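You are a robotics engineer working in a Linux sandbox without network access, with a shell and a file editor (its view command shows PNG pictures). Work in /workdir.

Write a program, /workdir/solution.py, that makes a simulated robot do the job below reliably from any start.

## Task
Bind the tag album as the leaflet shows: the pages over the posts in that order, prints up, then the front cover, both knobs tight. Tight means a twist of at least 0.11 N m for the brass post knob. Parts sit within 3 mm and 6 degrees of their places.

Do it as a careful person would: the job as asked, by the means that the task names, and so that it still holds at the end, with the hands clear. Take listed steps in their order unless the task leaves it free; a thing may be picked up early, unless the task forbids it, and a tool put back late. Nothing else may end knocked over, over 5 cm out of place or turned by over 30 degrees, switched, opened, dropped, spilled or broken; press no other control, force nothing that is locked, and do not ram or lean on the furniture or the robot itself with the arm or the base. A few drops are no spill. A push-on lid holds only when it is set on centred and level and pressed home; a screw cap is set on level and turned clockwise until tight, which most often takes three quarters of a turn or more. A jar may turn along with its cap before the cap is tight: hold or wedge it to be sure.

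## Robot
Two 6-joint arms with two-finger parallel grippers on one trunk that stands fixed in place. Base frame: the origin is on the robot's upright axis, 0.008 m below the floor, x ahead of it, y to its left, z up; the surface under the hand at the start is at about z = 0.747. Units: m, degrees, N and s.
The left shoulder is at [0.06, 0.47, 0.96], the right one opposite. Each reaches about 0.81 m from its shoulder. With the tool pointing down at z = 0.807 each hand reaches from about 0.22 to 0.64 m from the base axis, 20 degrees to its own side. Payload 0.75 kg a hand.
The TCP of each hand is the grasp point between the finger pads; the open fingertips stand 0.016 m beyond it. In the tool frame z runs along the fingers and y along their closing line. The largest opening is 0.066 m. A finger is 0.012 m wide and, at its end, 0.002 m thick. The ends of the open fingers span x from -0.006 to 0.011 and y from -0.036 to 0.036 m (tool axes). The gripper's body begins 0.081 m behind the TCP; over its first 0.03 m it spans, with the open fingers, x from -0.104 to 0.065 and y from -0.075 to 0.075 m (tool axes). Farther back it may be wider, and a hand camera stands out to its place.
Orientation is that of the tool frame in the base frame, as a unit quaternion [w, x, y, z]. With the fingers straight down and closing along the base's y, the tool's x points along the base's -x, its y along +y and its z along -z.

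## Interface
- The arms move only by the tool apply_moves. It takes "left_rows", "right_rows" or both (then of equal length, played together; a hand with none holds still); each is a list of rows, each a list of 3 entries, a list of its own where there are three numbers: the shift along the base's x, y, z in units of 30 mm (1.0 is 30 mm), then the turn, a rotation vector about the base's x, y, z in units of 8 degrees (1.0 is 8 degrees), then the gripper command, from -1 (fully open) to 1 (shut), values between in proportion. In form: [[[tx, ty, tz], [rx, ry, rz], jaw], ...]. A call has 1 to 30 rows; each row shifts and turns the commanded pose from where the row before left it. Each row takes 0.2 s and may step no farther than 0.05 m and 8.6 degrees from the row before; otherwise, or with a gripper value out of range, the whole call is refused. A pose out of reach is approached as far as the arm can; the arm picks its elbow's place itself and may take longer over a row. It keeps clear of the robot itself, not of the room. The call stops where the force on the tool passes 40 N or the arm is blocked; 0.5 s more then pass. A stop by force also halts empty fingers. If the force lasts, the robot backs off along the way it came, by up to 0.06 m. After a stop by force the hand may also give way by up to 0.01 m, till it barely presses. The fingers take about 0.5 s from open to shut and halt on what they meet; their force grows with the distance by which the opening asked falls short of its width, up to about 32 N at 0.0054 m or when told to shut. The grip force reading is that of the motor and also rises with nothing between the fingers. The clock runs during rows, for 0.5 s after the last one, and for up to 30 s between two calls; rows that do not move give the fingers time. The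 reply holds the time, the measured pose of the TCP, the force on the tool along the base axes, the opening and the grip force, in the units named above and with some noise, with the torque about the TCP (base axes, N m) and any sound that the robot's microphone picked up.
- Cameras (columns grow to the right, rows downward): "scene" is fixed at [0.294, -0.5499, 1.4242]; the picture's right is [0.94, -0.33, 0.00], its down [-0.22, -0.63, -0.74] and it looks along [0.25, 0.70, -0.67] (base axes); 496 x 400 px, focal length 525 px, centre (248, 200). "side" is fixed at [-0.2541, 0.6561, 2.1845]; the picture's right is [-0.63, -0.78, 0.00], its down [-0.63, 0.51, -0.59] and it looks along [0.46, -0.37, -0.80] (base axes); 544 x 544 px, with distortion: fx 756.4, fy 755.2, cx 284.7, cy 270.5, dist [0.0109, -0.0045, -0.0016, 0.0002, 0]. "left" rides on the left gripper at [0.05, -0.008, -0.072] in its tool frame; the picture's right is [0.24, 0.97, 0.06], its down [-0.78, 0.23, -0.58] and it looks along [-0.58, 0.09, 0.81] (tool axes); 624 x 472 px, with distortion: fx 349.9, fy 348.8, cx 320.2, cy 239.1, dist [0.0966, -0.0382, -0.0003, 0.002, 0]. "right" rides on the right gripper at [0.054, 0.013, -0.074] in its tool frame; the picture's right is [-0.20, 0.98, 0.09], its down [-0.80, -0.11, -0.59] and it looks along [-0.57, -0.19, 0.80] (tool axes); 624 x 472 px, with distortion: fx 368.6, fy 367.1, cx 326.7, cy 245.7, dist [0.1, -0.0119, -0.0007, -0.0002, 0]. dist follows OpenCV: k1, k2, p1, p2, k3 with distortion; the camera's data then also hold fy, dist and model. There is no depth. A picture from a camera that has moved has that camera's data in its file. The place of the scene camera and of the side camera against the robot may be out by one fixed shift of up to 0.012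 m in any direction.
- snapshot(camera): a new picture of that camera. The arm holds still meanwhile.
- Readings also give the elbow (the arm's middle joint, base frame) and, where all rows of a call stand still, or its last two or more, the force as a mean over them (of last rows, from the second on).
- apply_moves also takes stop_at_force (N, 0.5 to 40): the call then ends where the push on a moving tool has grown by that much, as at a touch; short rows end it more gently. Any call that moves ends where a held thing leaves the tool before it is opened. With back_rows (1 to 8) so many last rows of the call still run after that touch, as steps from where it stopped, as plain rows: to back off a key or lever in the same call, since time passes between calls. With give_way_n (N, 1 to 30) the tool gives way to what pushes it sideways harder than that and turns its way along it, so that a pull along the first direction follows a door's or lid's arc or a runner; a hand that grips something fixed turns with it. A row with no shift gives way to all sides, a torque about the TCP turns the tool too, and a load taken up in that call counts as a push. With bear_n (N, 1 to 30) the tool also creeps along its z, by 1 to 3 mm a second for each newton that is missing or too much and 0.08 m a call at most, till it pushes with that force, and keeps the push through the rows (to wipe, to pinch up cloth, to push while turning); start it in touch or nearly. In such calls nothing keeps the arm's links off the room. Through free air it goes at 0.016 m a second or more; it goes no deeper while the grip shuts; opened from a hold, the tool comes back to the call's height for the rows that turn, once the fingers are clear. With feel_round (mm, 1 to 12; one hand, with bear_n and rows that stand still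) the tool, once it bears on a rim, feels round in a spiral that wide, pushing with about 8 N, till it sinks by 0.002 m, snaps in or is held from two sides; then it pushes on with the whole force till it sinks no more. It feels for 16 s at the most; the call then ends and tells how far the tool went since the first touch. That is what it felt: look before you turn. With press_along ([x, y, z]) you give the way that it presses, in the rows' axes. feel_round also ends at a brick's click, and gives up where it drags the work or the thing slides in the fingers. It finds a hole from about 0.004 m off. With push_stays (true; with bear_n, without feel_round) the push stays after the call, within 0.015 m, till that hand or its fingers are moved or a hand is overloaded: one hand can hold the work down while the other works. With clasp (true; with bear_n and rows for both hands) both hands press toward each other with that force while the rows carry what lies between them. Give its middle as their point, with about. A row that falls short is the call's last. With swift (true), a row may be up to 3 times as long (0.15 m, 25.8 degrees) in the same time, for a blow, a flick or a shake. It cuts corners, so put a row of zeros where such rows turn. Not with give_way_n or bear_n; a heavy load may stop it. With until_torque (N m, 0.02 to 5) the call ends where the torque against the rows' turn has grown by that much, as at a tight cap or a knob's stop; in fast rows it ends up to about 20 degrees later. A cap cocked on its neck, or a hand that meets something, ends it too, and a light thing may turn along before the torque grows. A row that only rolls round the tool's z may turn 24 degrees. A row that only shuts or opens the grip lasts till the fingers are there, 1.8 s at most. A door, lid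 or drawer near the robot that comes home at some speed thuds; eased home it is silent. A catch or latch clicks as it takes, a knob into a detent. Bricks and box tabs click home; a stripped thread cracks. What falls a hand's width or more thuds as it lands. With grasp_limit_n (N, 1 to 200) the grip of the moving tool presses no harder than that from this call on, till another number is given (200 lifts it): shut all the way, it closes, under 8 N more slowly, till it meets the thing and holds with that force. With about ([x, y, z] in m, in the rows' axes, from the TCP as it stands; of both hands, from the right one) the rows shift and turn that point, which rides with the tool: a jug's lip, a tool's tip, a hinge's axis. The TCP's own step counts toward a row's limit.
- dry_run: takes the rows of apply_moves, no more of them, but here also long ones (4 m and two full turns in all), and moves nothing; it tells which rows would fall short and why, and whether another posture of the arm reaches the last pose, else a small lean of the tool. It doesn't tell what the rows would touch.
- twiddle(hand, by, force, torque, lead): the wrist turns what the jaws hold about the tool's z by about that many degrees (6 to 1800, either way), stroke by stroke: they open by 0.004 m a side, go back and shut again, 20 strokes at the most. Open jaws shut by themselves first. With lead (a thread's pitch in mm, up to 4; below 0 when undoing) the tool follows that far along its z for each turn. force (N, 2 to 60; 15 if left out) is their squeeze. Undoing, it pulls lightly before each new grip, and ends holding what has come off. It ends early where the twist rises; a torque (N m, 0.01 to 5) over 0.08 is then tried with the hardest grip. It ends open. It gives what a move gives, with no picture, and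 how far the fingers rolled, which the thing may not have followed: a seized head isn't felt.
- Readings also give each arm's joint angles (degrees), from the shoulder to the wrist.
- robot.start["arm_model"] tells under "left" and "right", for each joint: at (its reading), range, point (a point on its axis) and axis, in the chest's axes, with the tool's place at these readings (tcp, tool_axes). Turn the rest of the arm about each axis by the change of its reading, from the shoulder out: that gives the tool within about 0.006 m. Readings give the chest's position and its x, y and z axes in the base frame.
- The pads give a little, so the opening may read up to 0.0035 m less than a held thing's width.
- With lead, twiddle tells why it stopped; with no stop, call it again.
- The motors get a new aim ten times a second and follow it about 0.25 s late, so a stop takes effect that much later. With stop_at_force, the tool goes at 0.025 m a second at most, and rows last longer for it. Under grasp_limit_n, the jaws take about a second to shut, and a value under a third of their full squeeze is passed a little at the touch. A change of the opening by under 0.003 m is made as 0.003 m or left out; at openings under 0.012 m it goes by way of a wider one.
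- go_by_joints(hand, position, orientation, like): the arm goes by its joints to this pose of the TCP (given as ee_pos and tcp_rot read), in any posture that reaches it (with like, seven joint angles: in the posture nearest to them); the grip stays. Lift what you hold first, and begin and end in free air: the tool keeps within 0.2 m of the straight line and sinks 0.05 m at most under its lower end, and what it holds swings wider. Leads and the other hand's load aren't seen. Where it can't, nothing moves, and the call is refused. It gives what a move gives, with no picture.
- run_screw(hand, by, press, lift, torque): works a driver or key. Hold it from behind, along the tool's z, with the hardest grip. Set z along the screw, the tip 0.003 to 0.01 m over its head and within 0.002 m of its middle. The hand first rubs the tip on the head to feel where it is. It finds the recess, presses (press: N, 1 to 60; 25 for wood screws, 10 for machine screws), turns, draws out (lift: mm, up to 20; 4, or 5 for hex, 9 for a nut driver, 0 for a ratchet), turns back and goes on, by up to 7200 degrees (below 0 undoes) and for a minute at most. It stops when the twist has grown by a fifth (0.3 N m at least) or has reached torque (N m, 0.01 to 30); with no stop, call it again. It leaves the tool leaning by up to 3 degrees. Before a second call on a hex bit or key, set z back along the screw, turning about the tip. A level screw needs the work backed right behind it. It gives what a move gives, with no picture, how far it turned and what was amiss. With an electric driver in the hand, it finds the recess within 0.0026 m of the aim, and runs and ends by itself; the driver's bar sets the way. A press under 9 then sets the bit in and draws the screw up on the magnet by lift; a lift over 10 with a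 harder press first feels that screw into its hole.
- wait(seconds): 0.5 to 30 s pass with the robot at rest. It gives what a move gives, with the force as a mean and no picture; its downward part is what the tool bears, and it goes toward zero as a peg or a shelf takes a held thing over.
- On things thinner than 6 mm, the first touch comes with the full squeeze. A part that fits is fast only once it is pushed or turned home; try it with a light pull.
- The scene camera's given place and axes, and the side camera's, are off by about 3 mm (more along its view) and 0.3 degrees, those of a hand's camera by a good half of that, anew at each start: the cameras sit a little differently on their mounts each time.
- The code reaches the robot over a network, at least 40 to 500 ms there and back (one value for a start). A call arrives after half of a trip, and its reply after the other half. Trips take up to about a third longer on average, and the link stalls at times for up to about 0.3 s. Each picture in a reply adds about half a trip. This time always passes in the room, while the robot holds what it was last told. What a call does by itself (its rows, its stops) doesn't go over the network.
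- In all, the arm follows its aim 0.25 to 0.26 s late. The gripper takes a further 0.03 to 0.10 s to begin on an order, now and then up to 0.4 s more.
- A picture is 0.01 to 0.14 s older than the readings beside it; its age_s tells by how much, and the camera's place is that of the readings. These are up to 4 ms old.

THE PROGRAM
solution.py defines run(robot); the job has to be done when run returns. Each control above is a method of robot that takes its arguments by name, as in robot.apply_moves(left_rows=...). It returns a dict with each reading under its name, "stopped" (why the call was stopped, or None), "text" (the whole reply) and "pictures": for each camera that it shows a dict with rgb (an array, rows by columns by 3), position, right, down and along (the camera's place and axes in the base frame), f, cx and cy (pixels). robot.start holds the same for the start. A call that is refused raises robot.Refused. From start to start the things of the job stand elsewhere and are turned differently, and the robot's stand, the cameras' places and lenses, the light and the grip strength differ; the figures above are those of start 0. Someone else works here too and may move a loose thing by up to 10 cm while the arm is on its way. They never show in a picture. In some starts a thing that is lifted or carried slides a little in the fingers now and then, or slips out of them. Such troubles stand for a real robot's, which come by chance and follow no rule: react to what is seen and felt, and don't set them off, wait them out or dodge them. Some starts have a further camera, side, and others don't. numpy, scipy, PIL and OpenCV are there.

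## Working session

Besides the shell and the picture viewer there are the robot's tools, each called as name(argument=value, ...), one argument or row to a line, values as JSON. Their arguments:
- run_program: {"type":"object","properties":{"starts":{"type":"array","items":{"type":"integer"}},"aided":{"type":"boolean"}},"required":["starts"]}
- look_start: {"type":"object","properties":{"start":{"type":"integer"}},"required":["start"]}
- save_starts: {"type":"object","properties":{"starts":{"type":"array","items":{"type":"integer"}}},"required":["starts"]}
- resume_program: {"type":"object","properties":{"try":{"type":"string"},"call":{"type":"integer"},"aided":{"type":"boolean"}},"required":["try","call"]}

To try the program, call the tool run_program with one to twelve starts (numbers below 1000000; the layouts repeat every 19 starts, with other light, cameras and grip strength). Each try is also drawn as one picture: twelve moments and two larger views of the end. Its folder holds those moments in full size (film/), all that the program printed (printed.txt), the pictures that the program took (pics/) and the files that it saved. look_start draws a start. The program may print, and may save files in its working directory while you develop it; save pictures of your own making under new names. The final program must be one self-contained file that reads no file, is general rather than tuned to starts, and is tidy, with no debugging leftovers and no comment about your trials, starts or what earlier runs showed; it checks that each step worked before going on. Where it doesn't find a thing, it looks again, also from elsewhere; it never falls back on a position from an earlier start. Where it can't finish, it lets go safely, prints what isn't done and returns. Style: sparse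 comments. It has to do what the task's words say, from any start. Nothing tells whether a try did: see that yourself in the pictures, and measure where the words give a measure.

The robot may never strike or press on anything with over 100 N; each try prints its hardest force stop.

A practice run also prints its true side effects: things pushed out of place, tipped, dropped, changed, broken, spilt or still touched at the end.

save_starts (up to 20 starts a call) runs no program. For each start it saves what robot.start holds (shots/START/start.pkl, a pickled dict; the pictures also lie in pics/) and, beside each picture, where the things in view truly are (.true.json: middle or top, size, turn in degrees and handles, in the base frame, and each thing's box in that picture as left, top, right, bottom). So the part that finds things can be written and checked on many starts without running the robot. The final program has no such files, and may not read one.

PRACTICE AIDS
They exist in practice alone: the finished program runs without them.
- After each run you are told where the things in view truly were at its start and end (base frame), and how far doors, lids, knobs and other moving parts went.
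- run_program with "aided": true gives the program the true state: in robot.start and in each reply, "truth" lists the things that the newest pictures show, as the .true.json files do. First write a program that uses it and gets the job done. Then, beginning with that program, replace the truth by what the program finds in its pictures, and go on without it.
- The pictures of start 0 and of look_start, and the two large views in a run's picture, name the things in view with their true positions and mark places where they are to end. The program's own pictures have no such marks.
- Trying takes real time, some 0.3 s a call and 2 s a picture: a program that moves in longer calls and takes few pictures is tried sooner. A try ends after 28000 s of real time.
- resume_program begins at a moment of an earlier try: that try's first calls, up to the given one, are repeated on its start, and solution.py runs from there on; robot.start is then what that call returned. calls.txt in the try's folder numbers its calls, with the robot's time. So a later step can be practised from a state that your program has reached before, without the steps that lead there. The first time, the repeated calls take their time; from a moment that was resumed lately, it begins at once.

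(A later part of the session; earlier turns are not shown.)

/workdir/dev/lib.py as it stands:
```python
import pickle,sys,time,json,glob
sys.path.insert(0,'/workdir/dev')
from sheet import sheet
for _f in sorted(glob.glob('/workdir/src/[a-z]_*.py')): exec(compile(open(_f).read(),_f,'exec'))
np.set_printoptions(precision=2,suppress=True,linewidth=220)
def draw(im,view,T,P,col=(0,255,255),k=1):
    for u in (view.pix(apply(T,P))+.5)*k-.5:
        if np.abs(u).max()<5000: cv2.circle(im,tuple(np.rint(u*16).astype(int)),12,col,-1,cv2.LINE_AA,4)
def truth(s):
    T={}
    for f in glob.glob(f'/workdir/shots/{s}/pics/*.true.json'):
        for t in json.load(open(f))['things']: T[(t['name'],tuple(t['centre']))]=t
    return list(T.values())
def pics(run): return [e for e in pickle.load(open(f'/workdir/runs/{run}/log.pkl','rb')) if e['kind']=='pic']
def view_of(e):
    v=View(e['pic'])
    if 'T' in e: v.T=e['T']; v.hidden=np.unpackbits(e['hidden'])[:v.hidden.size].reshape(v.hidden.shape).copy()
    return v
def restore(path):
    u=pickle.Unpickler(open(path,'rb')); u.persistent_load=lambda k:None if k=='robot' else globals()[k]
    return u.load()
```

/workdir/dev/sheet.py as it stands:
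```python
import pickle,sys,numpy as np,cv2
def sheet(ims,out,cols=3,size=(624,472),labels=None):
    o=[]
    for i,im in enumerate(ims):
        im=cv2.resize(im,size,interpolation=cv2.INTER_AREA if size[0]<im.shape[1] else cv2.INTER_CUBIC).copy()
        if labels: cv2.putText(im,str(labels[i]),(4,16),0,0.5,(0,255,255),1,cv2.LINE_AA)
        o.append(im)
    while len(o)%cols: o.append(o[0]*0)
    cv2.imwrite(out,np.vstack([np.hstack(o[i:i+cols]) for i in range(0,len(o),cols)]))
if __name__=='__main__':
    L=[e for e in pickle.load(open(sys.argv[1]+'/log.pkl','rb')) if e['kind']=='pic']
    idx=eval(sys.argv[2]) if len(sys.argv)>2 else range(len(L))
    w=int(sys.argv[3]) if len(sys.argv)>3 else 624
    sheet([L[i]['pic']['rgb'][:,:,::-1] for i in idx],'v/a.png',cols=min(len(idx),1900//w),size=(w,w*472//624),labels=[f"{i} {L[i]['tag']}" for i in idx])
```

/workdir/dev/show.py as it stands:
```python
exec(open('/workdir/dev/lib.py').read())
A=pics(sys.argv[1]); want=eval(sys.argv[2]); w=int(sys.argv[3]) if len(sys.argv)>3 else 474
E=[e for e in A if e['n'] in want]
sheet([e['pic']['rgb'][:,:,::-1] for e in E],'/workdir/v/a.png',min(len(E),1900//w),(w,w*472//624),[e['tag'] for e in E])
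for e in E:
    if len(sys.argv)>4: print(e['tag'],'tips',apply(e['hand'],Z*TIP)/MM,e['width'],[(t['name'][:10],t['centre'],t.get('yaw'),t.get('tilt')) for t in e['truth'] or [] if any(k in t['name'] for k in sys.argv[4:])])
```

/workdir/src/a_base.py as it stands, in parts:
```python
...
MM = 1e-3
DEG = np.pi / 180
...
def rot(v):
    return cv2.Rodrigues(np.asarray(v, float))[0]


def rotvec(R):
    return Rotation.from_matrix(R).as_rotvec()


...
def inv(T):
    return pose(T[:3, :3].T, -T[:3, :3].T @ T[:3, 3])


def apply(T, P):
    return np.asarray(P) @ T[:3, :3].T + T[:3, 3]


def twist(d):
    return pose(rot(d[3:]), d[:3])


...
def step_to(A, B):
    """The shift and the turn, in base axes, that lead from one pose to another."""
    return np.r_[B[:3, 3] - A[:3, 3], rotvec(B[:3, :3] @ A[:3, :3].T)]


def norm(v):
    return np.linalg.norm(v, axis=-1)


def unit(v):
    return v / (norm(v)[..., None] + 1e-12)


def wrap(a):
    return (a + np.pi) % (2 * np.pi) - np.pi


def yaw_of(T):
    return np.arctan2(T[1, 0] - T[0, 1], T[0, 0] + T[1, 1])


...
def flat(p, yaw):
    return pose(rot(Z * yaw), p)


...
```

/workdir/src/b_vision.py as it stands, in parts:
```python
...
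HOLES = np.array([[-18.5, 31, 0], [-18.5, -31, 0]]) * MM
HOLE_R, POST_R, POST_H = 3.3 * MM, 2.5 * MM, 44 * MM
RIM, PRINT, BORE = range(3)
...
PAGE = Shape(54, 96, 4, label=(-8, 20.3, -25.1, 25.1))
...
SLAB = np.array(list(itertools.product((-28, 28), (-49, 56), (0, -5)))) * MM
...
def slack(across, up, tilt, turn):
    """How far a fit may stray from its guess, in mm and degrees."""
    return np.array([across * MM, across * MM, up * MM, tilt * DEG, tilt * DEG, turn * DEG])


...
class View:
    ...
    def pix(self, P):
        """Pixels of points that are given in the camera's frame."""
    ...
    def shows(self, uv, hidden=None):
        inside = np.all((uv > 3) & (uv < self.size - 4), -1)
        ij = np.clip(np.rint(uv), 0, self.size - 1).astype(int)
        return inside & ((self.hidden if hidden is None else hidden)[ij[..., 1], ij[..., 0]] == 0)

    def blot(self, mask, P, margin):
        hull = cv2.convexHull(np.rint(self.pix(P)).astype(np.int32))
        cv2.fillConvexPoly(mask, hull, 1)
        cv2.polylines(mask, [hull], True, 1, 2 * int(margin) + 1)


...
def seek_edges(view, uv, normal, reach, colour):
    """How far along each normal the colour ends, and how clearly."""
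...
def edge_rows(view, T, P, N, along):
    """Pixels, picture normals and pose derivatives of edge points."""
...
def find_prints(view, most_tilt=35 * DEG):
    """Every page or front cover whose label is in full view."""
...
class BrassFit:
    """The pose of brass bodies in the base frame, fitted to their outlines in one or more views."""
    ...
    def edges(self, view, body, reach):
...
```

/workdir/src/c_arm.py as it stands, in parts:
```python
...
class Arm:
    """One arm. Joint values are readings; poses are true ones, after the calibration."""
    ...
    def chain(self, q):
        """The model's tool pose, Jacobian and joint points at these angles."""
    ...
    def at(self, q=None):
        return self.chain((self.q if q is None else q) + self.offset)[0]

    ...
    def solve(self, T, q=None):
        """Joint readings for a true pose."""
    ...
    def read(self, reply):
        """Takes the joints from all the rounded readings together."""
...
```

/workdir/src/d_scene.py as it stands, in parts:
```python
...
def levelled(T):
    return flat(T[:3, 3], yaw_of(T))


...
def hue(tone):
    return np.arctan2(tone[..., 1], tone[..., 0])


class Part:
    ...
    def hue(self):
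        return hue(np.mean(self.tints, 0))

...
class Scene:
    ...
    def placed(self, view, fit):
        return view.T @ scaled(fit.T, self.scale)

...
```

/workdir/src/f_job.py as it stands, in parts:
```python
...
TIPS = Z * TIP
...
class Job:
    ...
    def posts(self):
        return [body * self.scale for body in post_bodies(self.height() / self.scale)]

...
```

View /workdir/v/a.png

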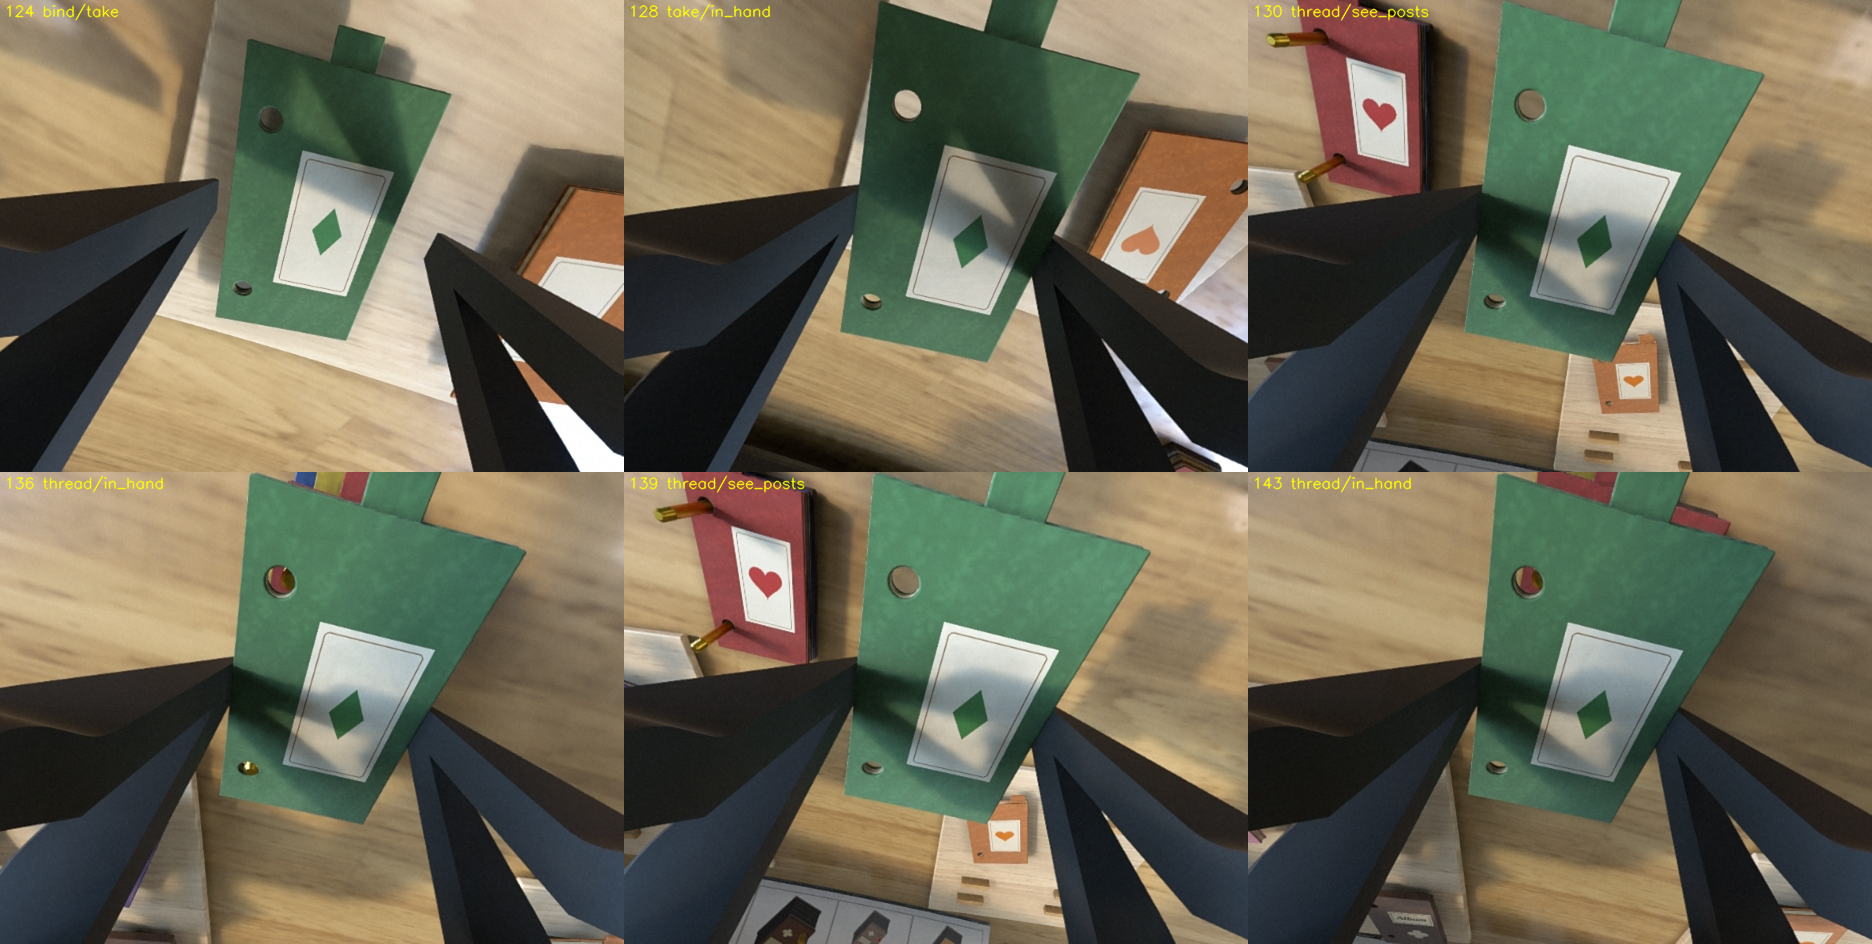

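```bash
cd /workdir && cat > dev/t17.py <<'EOF'
exec(open('dev/lib.py').read())
out={}
for run,s in (('004_start4',4),('004_start10',10),('004_start0',0),('009_start14',14)):
    E=[]
    for e in pics(run):
        if e['cam']!=e['side']: continue
        if run[2]=='4' and e['tag'] not in('rand','local'): continue
        v=view_of(e); O=[]
        for f in find_prints(v):
            if f.share<.85 or f.shape is not PAGE: continue
            eye=inv(f.T)[:3,3]; P,N=PAGE.P,PAGE.N
            ok=(PAGE.kind==PRINT)|((np.sum((eye-P)*N,1)<0)&(PAGE.kind==RIM))
            uv,n,J=edge_rows(v,f.T,P,N,np.cross(Z,N)); ok&=v.shows(uv)
            g,c=seek_edges(v,uv[ok],n[ok],2.5,f.colour); k=(abs(g)<1.2)&(c>.15)
            O.append(dict(P=P[ok][k][::2],n=n[ok][k][::2],uv=(uv[ok]+n[ok]*g[:,None])[k][::2],kind=PAGE.kind[ok][k][::2],N=N[ok][k][::2],W=v.T@f.T,T=f.T,hue=hue(f.tint)))
        if O: E.append(dict(side=e['side'],q=e['q'],Tp=View(e['pic']).T,O=O,pic=dict(e['pic'],rgb=e['pic']['rgb'][:8,:8]),truth=e['truth'],tag=e['tag']))
    out[s]=E
pickle.dump(out,open('dev/edges.pkl','wb'))
EOF
python3 dev/t17.py
cat > dev/t18.py <<'EOF'
exec(open('dev/lib.py').read())
D=pickle.load(open('dev/edges.pkl','rb'))
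class Fake:
    def __init__(s,k): s.start=pickle.load(open(f'shots/{k}/start.pkl','rb'))
    def snapshot(s,camera): return s.start
for s,side in ((4,'left'),(4,'right'),(10,'right'),(14,'left')):
    arm=Arm(Fake(s),side); E=[e for e in D[s] if e['side']==side]
    tr=[t for t in (E[5]['truth'] if s!=14 else truth(14)) if t['name'].endswith('page') and t['tilt']==0]
    W0=[flat(np.r_[(np.array(t['centre'])-rot(Z*t['yaw']*DEG)@Y*.004)[:2],t['foot_top_z'][1]],t['yaw']*DEG) for t in tr]
    for e in E:
        F,J,P=arm.chain(e['q']); e['q']=e['q']+np.linalg.solve(J,step_to(F,e['Tp']@inv(arm.mount)))
        e['g']=sum(np.where(np.arange(6)<n,np.sum(np.cross(p-P,-Z*9.8*m)*J[3:].T,1),0) for p,m,n in [(P[2],1.0,2),(P[4],.6,4),(apply(F,[-.01,0,-.11]),.9,6)])
        for o in e['O']:
            d=[norm(W[:3,3]-o['W'][:3,3])+.1*abs(wrap(yaw_of(W)-yaw_of(o['W']))) for W in W0]; o['k']=np.argmin(d) if min(d)<.05 else None
        e['O']=[o for o in e['O'] if o['k'] is not None]
    E=[e for e in E if e['O']]; gm=np.mean([e['g'] for e in E],0)
    v=View(E[0]['pic']); f0,c0,d0=v.f.copy(),v.c.copy(),v.dist.copy(); pts0=arm.points.copy(); T00=arm.T0.copy()
    def res(x):
        v.f=f0*(1+x[13]); v.c=c0+x[14:16]*300; v.dist=d0+np.r_[x[16:18],0,0,0]; r=[]
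        arm.points=pts0.copy(); arm.T0=T00.copy()
        for j,k,d in ((1,2,x[24]),(2,4,x[25])):
            u=unit(pts0[k]-pts0[j])*d; arm.points[j+1:]+=u; arm.T0[:3,3]+=u
        W=[w@flat(x[30+4*k:33+4*k],x[33+4*k]) for k,w in enumerate(W0)]
        for e in E:
            C=inv(arm.chain(e['q']+x[:6]+x[18:24]*(e['g']-gm))[0]@arm.mount@twist(x[6:12]))
            for o in e['O']: r.append(np.sum((v.pix(apply(C@W[o['k']],(o['P']+o['N']*np.where(o['kind']==PRINT,x[26],x[27])[:,None])*(1+x[12])))-o['uv'])*o['n'],1))
        return np.concatenate(r)
    print(s,side,len(E),'true scale~',np.mean([t['size'][1]/.104 for t in tr]))
    x=np.zeros(30+4*len(tr))
    for name,use in (('base',[]),('lens',range(13,18)),('grav',range(19,24)),('links',[24,25]),('all',range(13,26))):
        sig=np.r_[[.1]*6,[.003]*3,[.004]*3,.05,[.02]*5,[.02]*6,.003,.003,.0003,.0003,1,1,np.tile([5e-4,5e-4,5e-4,.4*DEG],len(tr))]
        idx=np.r_[np.arange(13),list(use),26,27,np.arange(30,len(x))].astype(int); x[13:26]=0
        for it in range(7 if name=='base' else 4):
            r=res(x); J=np.stack([(res(x+np.eye(len(x))[i]*1e-6)-r)/1e-6 for i in idx],1); w=1/(1+(r/max(.7,np.median(abs(r))*3))**2)/4
            x[idx]+=np.linalg.solve((J.T*w)@J+np.diag(1/sig[idx]**2),-(J.T*w)@r-x[idx]/sig[idx]**2)
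        r=res(x); print('  ',name,'mad px %.3f'%(np.median(abs(r))*1.48),'off',x[:6]/DEG,'mount',x[6:9]/MM,x[9:12]/DEG,'s %.4f'%(1+x[12]),'\n        f%% %.2f'%(x[13]*100),x[14:16]*300,x[16:18]*100,'g',x[19:24]/DEG,'links',x[24:28]/MM)
EOF
python3 dev/t18.py
```

```text
4 left 32 true scale~ 0.9711538461538465
   base mad px 0.357 off [ 1.19  0.34 -0.12 -2.44 -1.58  0.69] mount [ 0.2  -0.15 -0.54] [-0.07 -0.12 -0.1 ] s 0.9613 
        f% 0.00 [0. 0.] [0. 0.] g [0. 0. 0. 0. 0.] links [ 0.    0.   -0.02 -0.07]
   lens mad px 0.351 off [ 1.18  0.33 -0.12 -2.43 -1.58  0.69] mount [ 0.21 -0.13 -1.07] [-0.23 -0.08 -0.08] s 0.9608 
        f% 0.44 [0.32 1.2 ] [-0.04 -0.43] g [0. 0. 0. 0. 0.] links [ 0.    0.   -0.02 -0.08]
   grav mad px 0.277 off [ 1.21 -0.1   0.38 -2.46 -1.79  0.69] mount [-0.2  -0.67  0.5 ] [-0.03 -0.02 -0.01] s 0.9626 
        f% 0.00 [0. 0.] [0. 0.] g [ 0.02  0.15  0.37 -0.43 -0.16] links [ 0.    0.   -0.   -0.14]
   links mad px 0.264 off [ 1.22  0.45 -0.47 -2.48 -1.64  0.76] mount [-0.15  0.28 -0.41] [ 0.02 -0.04 -0.03] s 0.9631 
        f% 0.00 [0. 0.] [0. 0.] g [0. 0. 0. 0. 0.] links [-2.81 -1.85  0.04 -0.19]
   all mad px 0.238 off [ 1.21  0.58 -0.69 -2.46 -1.64  0.73] mount [-0.15 -0.34 -0.15] [-0.09 -0.07 -0.06] s 0.9637 
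        f% 0.31 [-0.08  0.39] [-0.    0.09] g [-0.04  0.01  0.26  0.17 -0.33] links [-2.66 -3.27  0.05 -0.23]
4 right 44 true scale~ 0.9711538461538465
   base mad px 0.259 off [-0.43  0.04 -0.09  0.94  0.42 -0.58] mount [-0.17 -0.9  -2.85] [0.02 0.11 0.08] s 0.9738 
        f% 0.00 [0. 0.] [0. 0.] g [0. 0. 0. 0. 0.] links [ 0.    0.    0.01 -0.11]
   lens mad px 0.259 off [-0.43  0.03 -0.09  0.93  0.42 -0.59] mount [-0.19 -0.96 -3.01] [0.04 0.11 0.08] s 0.9737 
        f% 0.08 [-0.   -0.19] [0.03 0.02] g [0. 0. 0. 0. 0.] links [ 0.    0.    0.   -0.11]
   grav mad px 0.260 off [-0.42  0.08 -0.15  0.92  0.44 -0.58] mount [-0.18 -0.87 -2.92] [0.03 0.11 0.08] s 0.9740 
        f% 0.00 [0. 0.] [0. 0.] g [-0.01 -0.01 -0.04  0.09 -0.06] links [ 0.    0.    0.   -0.11]
   links mad px 0.256 off [-0.42  0.02 -0.06  0.92  0.44 -0.59] mount [-0.2  -0.96 -2.9 ] [0.02 0.11 0.08] s 0.9746 
        f% 0.00 [0. 0.] [0. 0.] g [0. 0. 0. 0. 0.] links [ 0.27  0.38  0.   -0.11]
   all mad px 0.255 off [-0.42  0.   -0.04  0.92  0.45 -0.61] mount [-0.22 -0.86 -3.36] [0.01 0.12 0.09] s 0.9743 
        f% 0.17 [0.06 0.08] [-0.01  0.09] g [ 0.01 -0.01 -0.05  0.01 -0.07] links [ 0.16  0.6  -0.01 -0.09]
10 right 36 true scale~ 1.0769230769230769
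   base mad px 0.264 off [-1.08 -0.13  0.04  3.16  0.11 -0.39] mount [ 0.84  0.18 -0.18] [-0.23  0.09  0.05] s 1.0742 
        f% 0.00 [0. 0.] [0. 0.] g [0. 0. 0. 0. 0.] links [ 0.    0.    0.04 -0.25]
   lens mad px 0.260 off [-1.09 -0.13  0.06  3.14  0.13 -0.35] mount [0.76 0.09 0.53] [-0.14  0.05  0.03] s 1.0782 
        f% -0.31 [-0.58 -0.84] [-0.23 -0.14] g [0. 0. 0. 0. 0.] links [ 0.    0.    0.08 -0.32]
   grav mad px 0.256 off [-1.1  -0.11  0.12  3.16  0.05 -0.42] mount [ 0.94  0.53 -0.82] [-0.23  0.07  0.04] s 1.0741 
        f% 0.00 [0. 0.] [0. 0.] g [ 0.01  0.   -0.23 -0.23  0.13] links [ 0.    0.    0.05 -0.27]
   links mad px 0.249 off [-1.1  -0.17  0.04  3.16  0.02 -0.38] mount [ 1.12  0.18 -0.05] [-0.22  0.05  0.02] s 1.0746 
        f% 0.00 [0. 0.] [0. 0.] g [0. 0. 0. 0. 0.] links [-0.9  -0.4   0.05 -0.27]
   all mad px 0.246 off [-1.1  -0.21  0.15  3.14  0.06 -0.39] mount [ 1.09  0.25 -0.14] [-0.16  0.03  0.01] s 1.0777 
        f% -0.14 [-0.16 -0.75] [-0.21 -0.14] g [ 0.02 -0.01 -0.08 -0.2  -0.01] links [-0.93  0.32  0.07 -0.3 ]
14 left 20 true scale~ 0.9903846153846152
   base mad px 0.337 off [ 0.51  0.2  -0.19 -1.75  0.41  0.98] mount [ 1.12 -1.79  1.96] [-0.19  0.12  0.08] s 0.9923 
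        f% 0.00 [0. 0.] [0. 0.] g [0. 0. 0. 0. 0.] links [ 0.    0.    0.02 -0.2 ]
   lens mad px 0.341 off [ 0.52  0.24 -0.22 -1.76  0.43  0.96] mount [ 1.05 -1.6   1.8 ] [-0.26  0.08  0.06] s 0.9911 
        f% -0.04 [-0.45  0.59] [ 0.33 -0.31] g [0. 0. 0. 0. 0.] links [ 0.    0.    0.01 -0.18]
   grav mad px 0.294 off [ 0.57  0.37 -0.42 -1.87  0.56  1.13] mount [ 1.38 -1.85  1.97] [-0.19  0.    0.  ] s 0.9920 
        f% 0.00 [0. 0.] [0. 0.] g [-0.02 -0.04 -0.35  0.28  0.04] links [ 0.    0.    0.03 -0.22]
   links mad px 0.282 off [ 0.52  0.16 -0.1  -1.82  0.52  0.97] mount [ 1.46 -2.22  2.21] [-0.2  0.   0. ] s 0.9932 
        f% 0.00 [0. 0.] [0. 0.] g [0. 0. 0. 0. 0.] links [ 1.17  0.7   0.01 -0.2 ]
   all mad px 0.266 off [ 0.56  0.28 -0.25 -1.88  0.59  1.03] mount [ 1.56 -1.86  1.43] [-0.3  -0.03 -0.01] s 0.9919 
        f% 0.14 [-0.05  1.17] [ 0.57 -0.48] g [-0.   -0.07 -0.24  0.    0.05] links [ 1.31  0.49 -0.   -0.16]
```

```bash
cd /workdir && cat > dev/t19.py <<'EOF'
exec(open('dev/lib.py').read())
job=restore('runs/009_start14/state_red.pkl'); sc=job.scene; s=sc.scale; arm=job.arms[0]
L=pickle.load(open('runs/009_start14/log.pkl','rb'))
for e in L:
    if not 116<e['n']<150: continue
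    if e['kind']=='pic':
        v=view_of(e)
        for f in find_prints(v):
            T=sc.placed(v,f)
            if abs(wrap(hue(f.tint)-170*DEG))<.4 and f.T[2,3]<.1: held=inv(e['hand'])@T; print(e['n'],'green holes',(apply(T,HOLES*s)/MM).ravel()); v.blot(v.hidden,apply(inv(v.T)@T,SLAB*s),2)
            elif abs(wrap(hue(f.tint)-23*DEG))<.3: print(e['n'],'red holes',(apply(T,HOLES*s)/MM).ravel(),rotvec(levelled(T)[:3,:3]@T[:3,:3].T)/DEG)
        b=BrassFit([v],job.posts(),job.album.T,slack(8,3,.1,8),(20,12,8,5,3,3))
        if b.good: print(e['n'],e['side'],'posts',(apply(b.T,(HOLES+Z*POST_H)*s)/MM).ravel(),b.share)
    elif e['n']>130:
        arm.read(e['r']); print('    ',e['n'],(apply(arm.at()@held,HOLES*s)/MM).ravel(),arm.q/DEG,e['r']['left_wrist_force'])
EOF
python3 dev/t19.py
```

```text
118 red holes [269.15 -15.99 756.06 330.55 -15.41 755.46] [ 0.12 -0.56  0.  ]
118 right posts [270.15 -16.35 787.4  331.56 -15.63 787.39] 0.84
130 green holes [248.93  94.63 864.56 310.33  95.06 864.78]
130 red holes [268.07 -16.83 758.37 329.48 -16.14 758.03] [-0.66 -0.33  0.  ]
130 left posts [269.22 -18.09 787.98 330.61 -16.74 787.97] 0.8645833333333334
     131 [269.83 -21.9  800.97 331.21 -20.31 801.11] [62.12 44.91 69.27  1.49 64.29 63.67] [-3.5, 7.5, 0.1]
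     132 [271.07 -20.11 797.87 332.46 -18.59 798.5 ] [62.11 44.93 69.82  0.94 63.68 63.81] [3.4, -6.2, -0.4]
     133 [270.05 -18.67 796.85 331.43 -17.13 797.27] [62.11 44.92 70.06  1.01 63.78 63.8 ] [0.6, -0.3, -0.8]
     134 [269.6  -19.68 796.71 330.99 -18.01 796.97] [62.1  44.92 70.12  1.3  63.52 63.79] [0.6, -1.8, 0.1]
     135 [269.06 -18.78 790.38 330.45 -17.2  790.49] [62.12 45.6  70.12  1.25 63.24 63.76] [-0.7, 0.3, 5.6]
136 green holes [269.69 -19.08 792.54 330.84 -17.35 787.2 ]
     137 [269.7  -18.14 824.84 330.86 -16.59 819.55] [62.1  42.56 69.28  1.28 66.97 63.5 ] [-0.4, -0.4, -3.8]
     138 [239.36  92.52 865.71 300.74  94.25 865.74] [ 61.07  17.89 103.31  -4.17  55.61  65.64] [3.3, -6.0, -1.7]
139 red holes [266.7  -15.26 758.09 328.09 -13.64 757.85] [-0.45 -0.23  0.  ]
139 green holes [239.11  92.56 866.14 300.5   94.   865.88]
139 left posts [267.76 -16.12 788.11 329.13 -14.08 788.1 ] 0.8645833333333334
     140 [269.33 -17.83 799.1  330.71 -16.   799.57] [64.15 42.9  73.69 -4.82 60.08 68.91] [-2.5, 7.3, 0.9]
     141 [269.13 -18.65 798.88 330.5  -16.58 799.42] [64.2  42.88 73.8  -4.82 59.79 69.2 ] [-0.2, 0.9, -1.0]
     142 [268.07 -17.74 793.06 329.45 -15.66 793.29] [64.22 43.51 73.82 -4.7  59.61 69.2 ] [-0.8, 2.5, 8.1]
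143 green holes [268.13 -18.02 792.89 329.5  -15.93 792.82]
     144 [267.8  -19.51 822.64 329.17 -17.24 822.66] [64.33 40.9  72.57 -4.47 63.17 68.98] [1.4, -0.9, -3.4]
     145 [247.33  63.29 866.69 308.71  65.26 866.75] [62.22 22.41 95.92 -4.73 58.19 67.19] [2.0, -6.1, -1.6]
146 green holes [247.24  63.07 867.09 308.62  64.99 866.84]
146 red holes [266.88 -15.42 758.03 328.27 -13.8  757.78] [-0.6  -0.25 -0.  ]
146 left posts [267.85 -15.96 788.02 329.22 -14.1  788.02] 0.8229166666666666
     147 [268.7  -18.5  798.21 330.06 -16.24 798.47] [64.39 43.   73.82 -5.29 59.82 69.72] [-3.6, 6.6, -0.1]
     148 [268.21 -17.5  792.87 329.57 -15.28 792.92] [64.4  43.64 73.7  -5.3  59.81 69.68] [-2.6, 5.9, 9.8]
149 green holes [268.87 -17.53 792.98 330.23 -15.28 792.15]
```

```bash
cd /workdir && cat > dev/t20.py <<'EOF'
exec(open('dev/lib.py').read())
job=restore('runs/009_start0/state_album.pkl'); sc=job.scene; s=sc.scale; arm=job.arms[1]
L=pickle.load(open('runs/009_start0/log.pkl','rb'))
print('posts',apply(job.album.T,(HOLES+Z*POST_H)*s).ravel()/MM)
for e in L:
    if 44<e['n']<53 and e['kind']!='pic':
        a=job.arms[0]; a.read(e['r']); print(e['n'],apply(a.at(),TIPS)/MM,e['r']['left_wrist_force'],a.width)
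    if not 68<e['n']: continue
    if e['kind']=='pic':
        v=view_of(e)
        for f in find_prints(v):
            T=sc.placed(v,f)
            if f.T[2,3]<.1: held=inv(e['hand'])@T; print(e['n'],'holes',(apply(T,HOLES*s)/MM).ravel(),held[:3,3]/MM)
    elif e['n']>69:
        arm.read(e['r']); print('    ',e['n'],e['r']['clock'],(apply(arm.at()@held,HOLES*s)/MM).ravel(),arm.q/DEG,e['r']['right_wrist_force'],arm.width)
EOF
python3 dev/t20.py
```

```text
posts [270.11 -17.59 794.39 330.48 -17.53 794.39]
45 [518.39  59.49 760.38] [2.6, -2.6, 1.5] 0.066
46 [518.3   62.17 761.31] [4.4, -4.9, -1.2] 0.066
48 [515.32  65.32 749.35] [3.6, -5.1, 6.9] 0.0658
49 [515.32  65.32 749.35] [4.2, -5.6, 7.8] 0.0657
50 [515.32  65.32 749.35] [4.0, -5.9, 7.3] 0.0657
51 [515.77  63.36 748.89] [4.5, -6.7, 4.6] 0.0554
52 [514.09  65.08 823.16] [-1.7, 2.3, -3.1] 0.0554Traceback (most recent call last):
  File "/workdir/dev/t20.py", line 15, in <module>
    arm.read(e['r']); print('    ',e['n'],e['r']['clock'],(apply(arm.at()@held,HOLES*s)/MM).ravel(),arm.q/DEG,e['r']['right_wrist_force'],arm.width)
                                                                          ^^^^
NameError: name 'held' is not defined. Did you mean: 'help'?
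```

View /workdir/runs/009_start0/film.png

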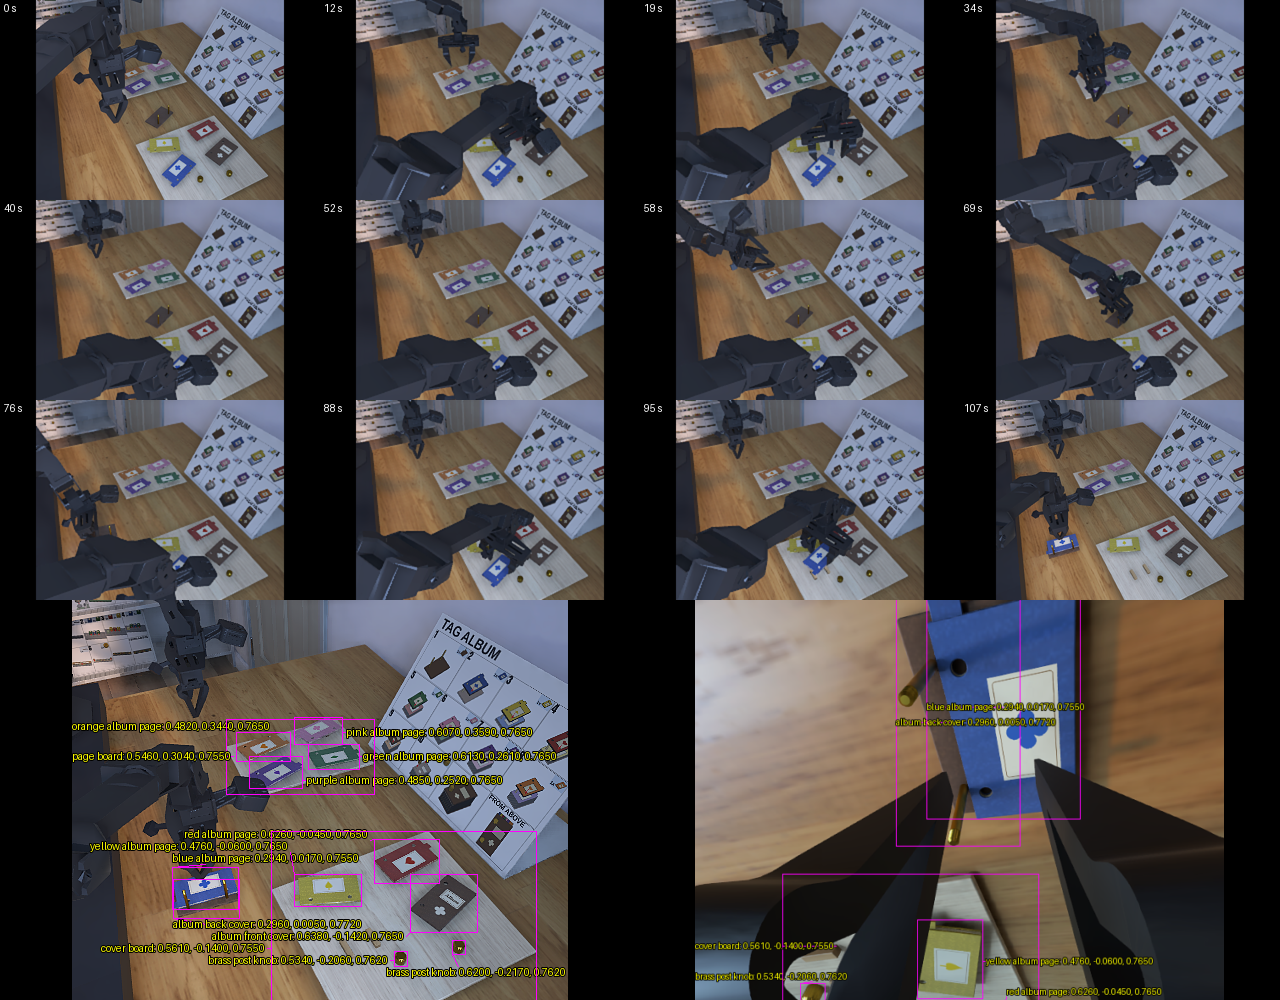

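```bash
cd /workdir && sed -i "s/for f in find_prints(v):/for f in [Fit(v,PAGE,sc.seen(v,e['hand']@inv(hand_pose([0,0,-.006],-90*DEG)@shift(z=-TIP))),(24,14,8,5,3))]:/" dev/t20.py && python3 dev/t20.py | tail -8; python3 dev/show.py 009_start0 "range(60,80)" 474; sed -n 30,40p runs/009_start0/calls.txt
```

```text
posts [270.11 -17.59 794.39 330.48 -17.53 794.39]
45 [518.39  59.49 760.38] [2.6, -2.6, 1.5] 0.066
46 [518.3   62.17 761.31] [4.4, -4.9, -1.2] 0.066
48 [515.32  65.32 749.35] [3.6, -5.1, 6.9] 0.0658
49 [515.32  65.32 749.35] [4.2, -5.6, 7.8] 0.0657
50 [515.32  65.32 749.35] [4.0, -5.9, 7.3] 0.0657
51 [515.77  63.36 748.89] [4.5, -6.7, 4.6] 0.0554
52 [514.09  65.08 823.16] [-1.7, 2.3, -3.1] 0.0554
30 42.3 s apply_moves
31 42.4 s snapshot
32 45.0 s apply_moves
33 45.1 s snapshot
34 48.7 s apply_moves
35 48.7 s snapshot
36 51.6 s apply_moves
37 54.3 s apply_moves
38 54.4 s snapshot
39 55.5 s wait
40 56.5 s waitTraceback (most recent call last):
  File "/workdir/dev/t20.py", line 15, in <module>
    arm.read(e['r']); print('    ',e['n'],e['r']['clock'],(apply(arm.at()@held,HOLES*s)/MM).ravel(),arm.q/DEG,e['r']['right_wrist_force'],arm.width)
                                                                          ^^^^
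NameError: name 'held' is not defined. Did you mean: 'help'?
```

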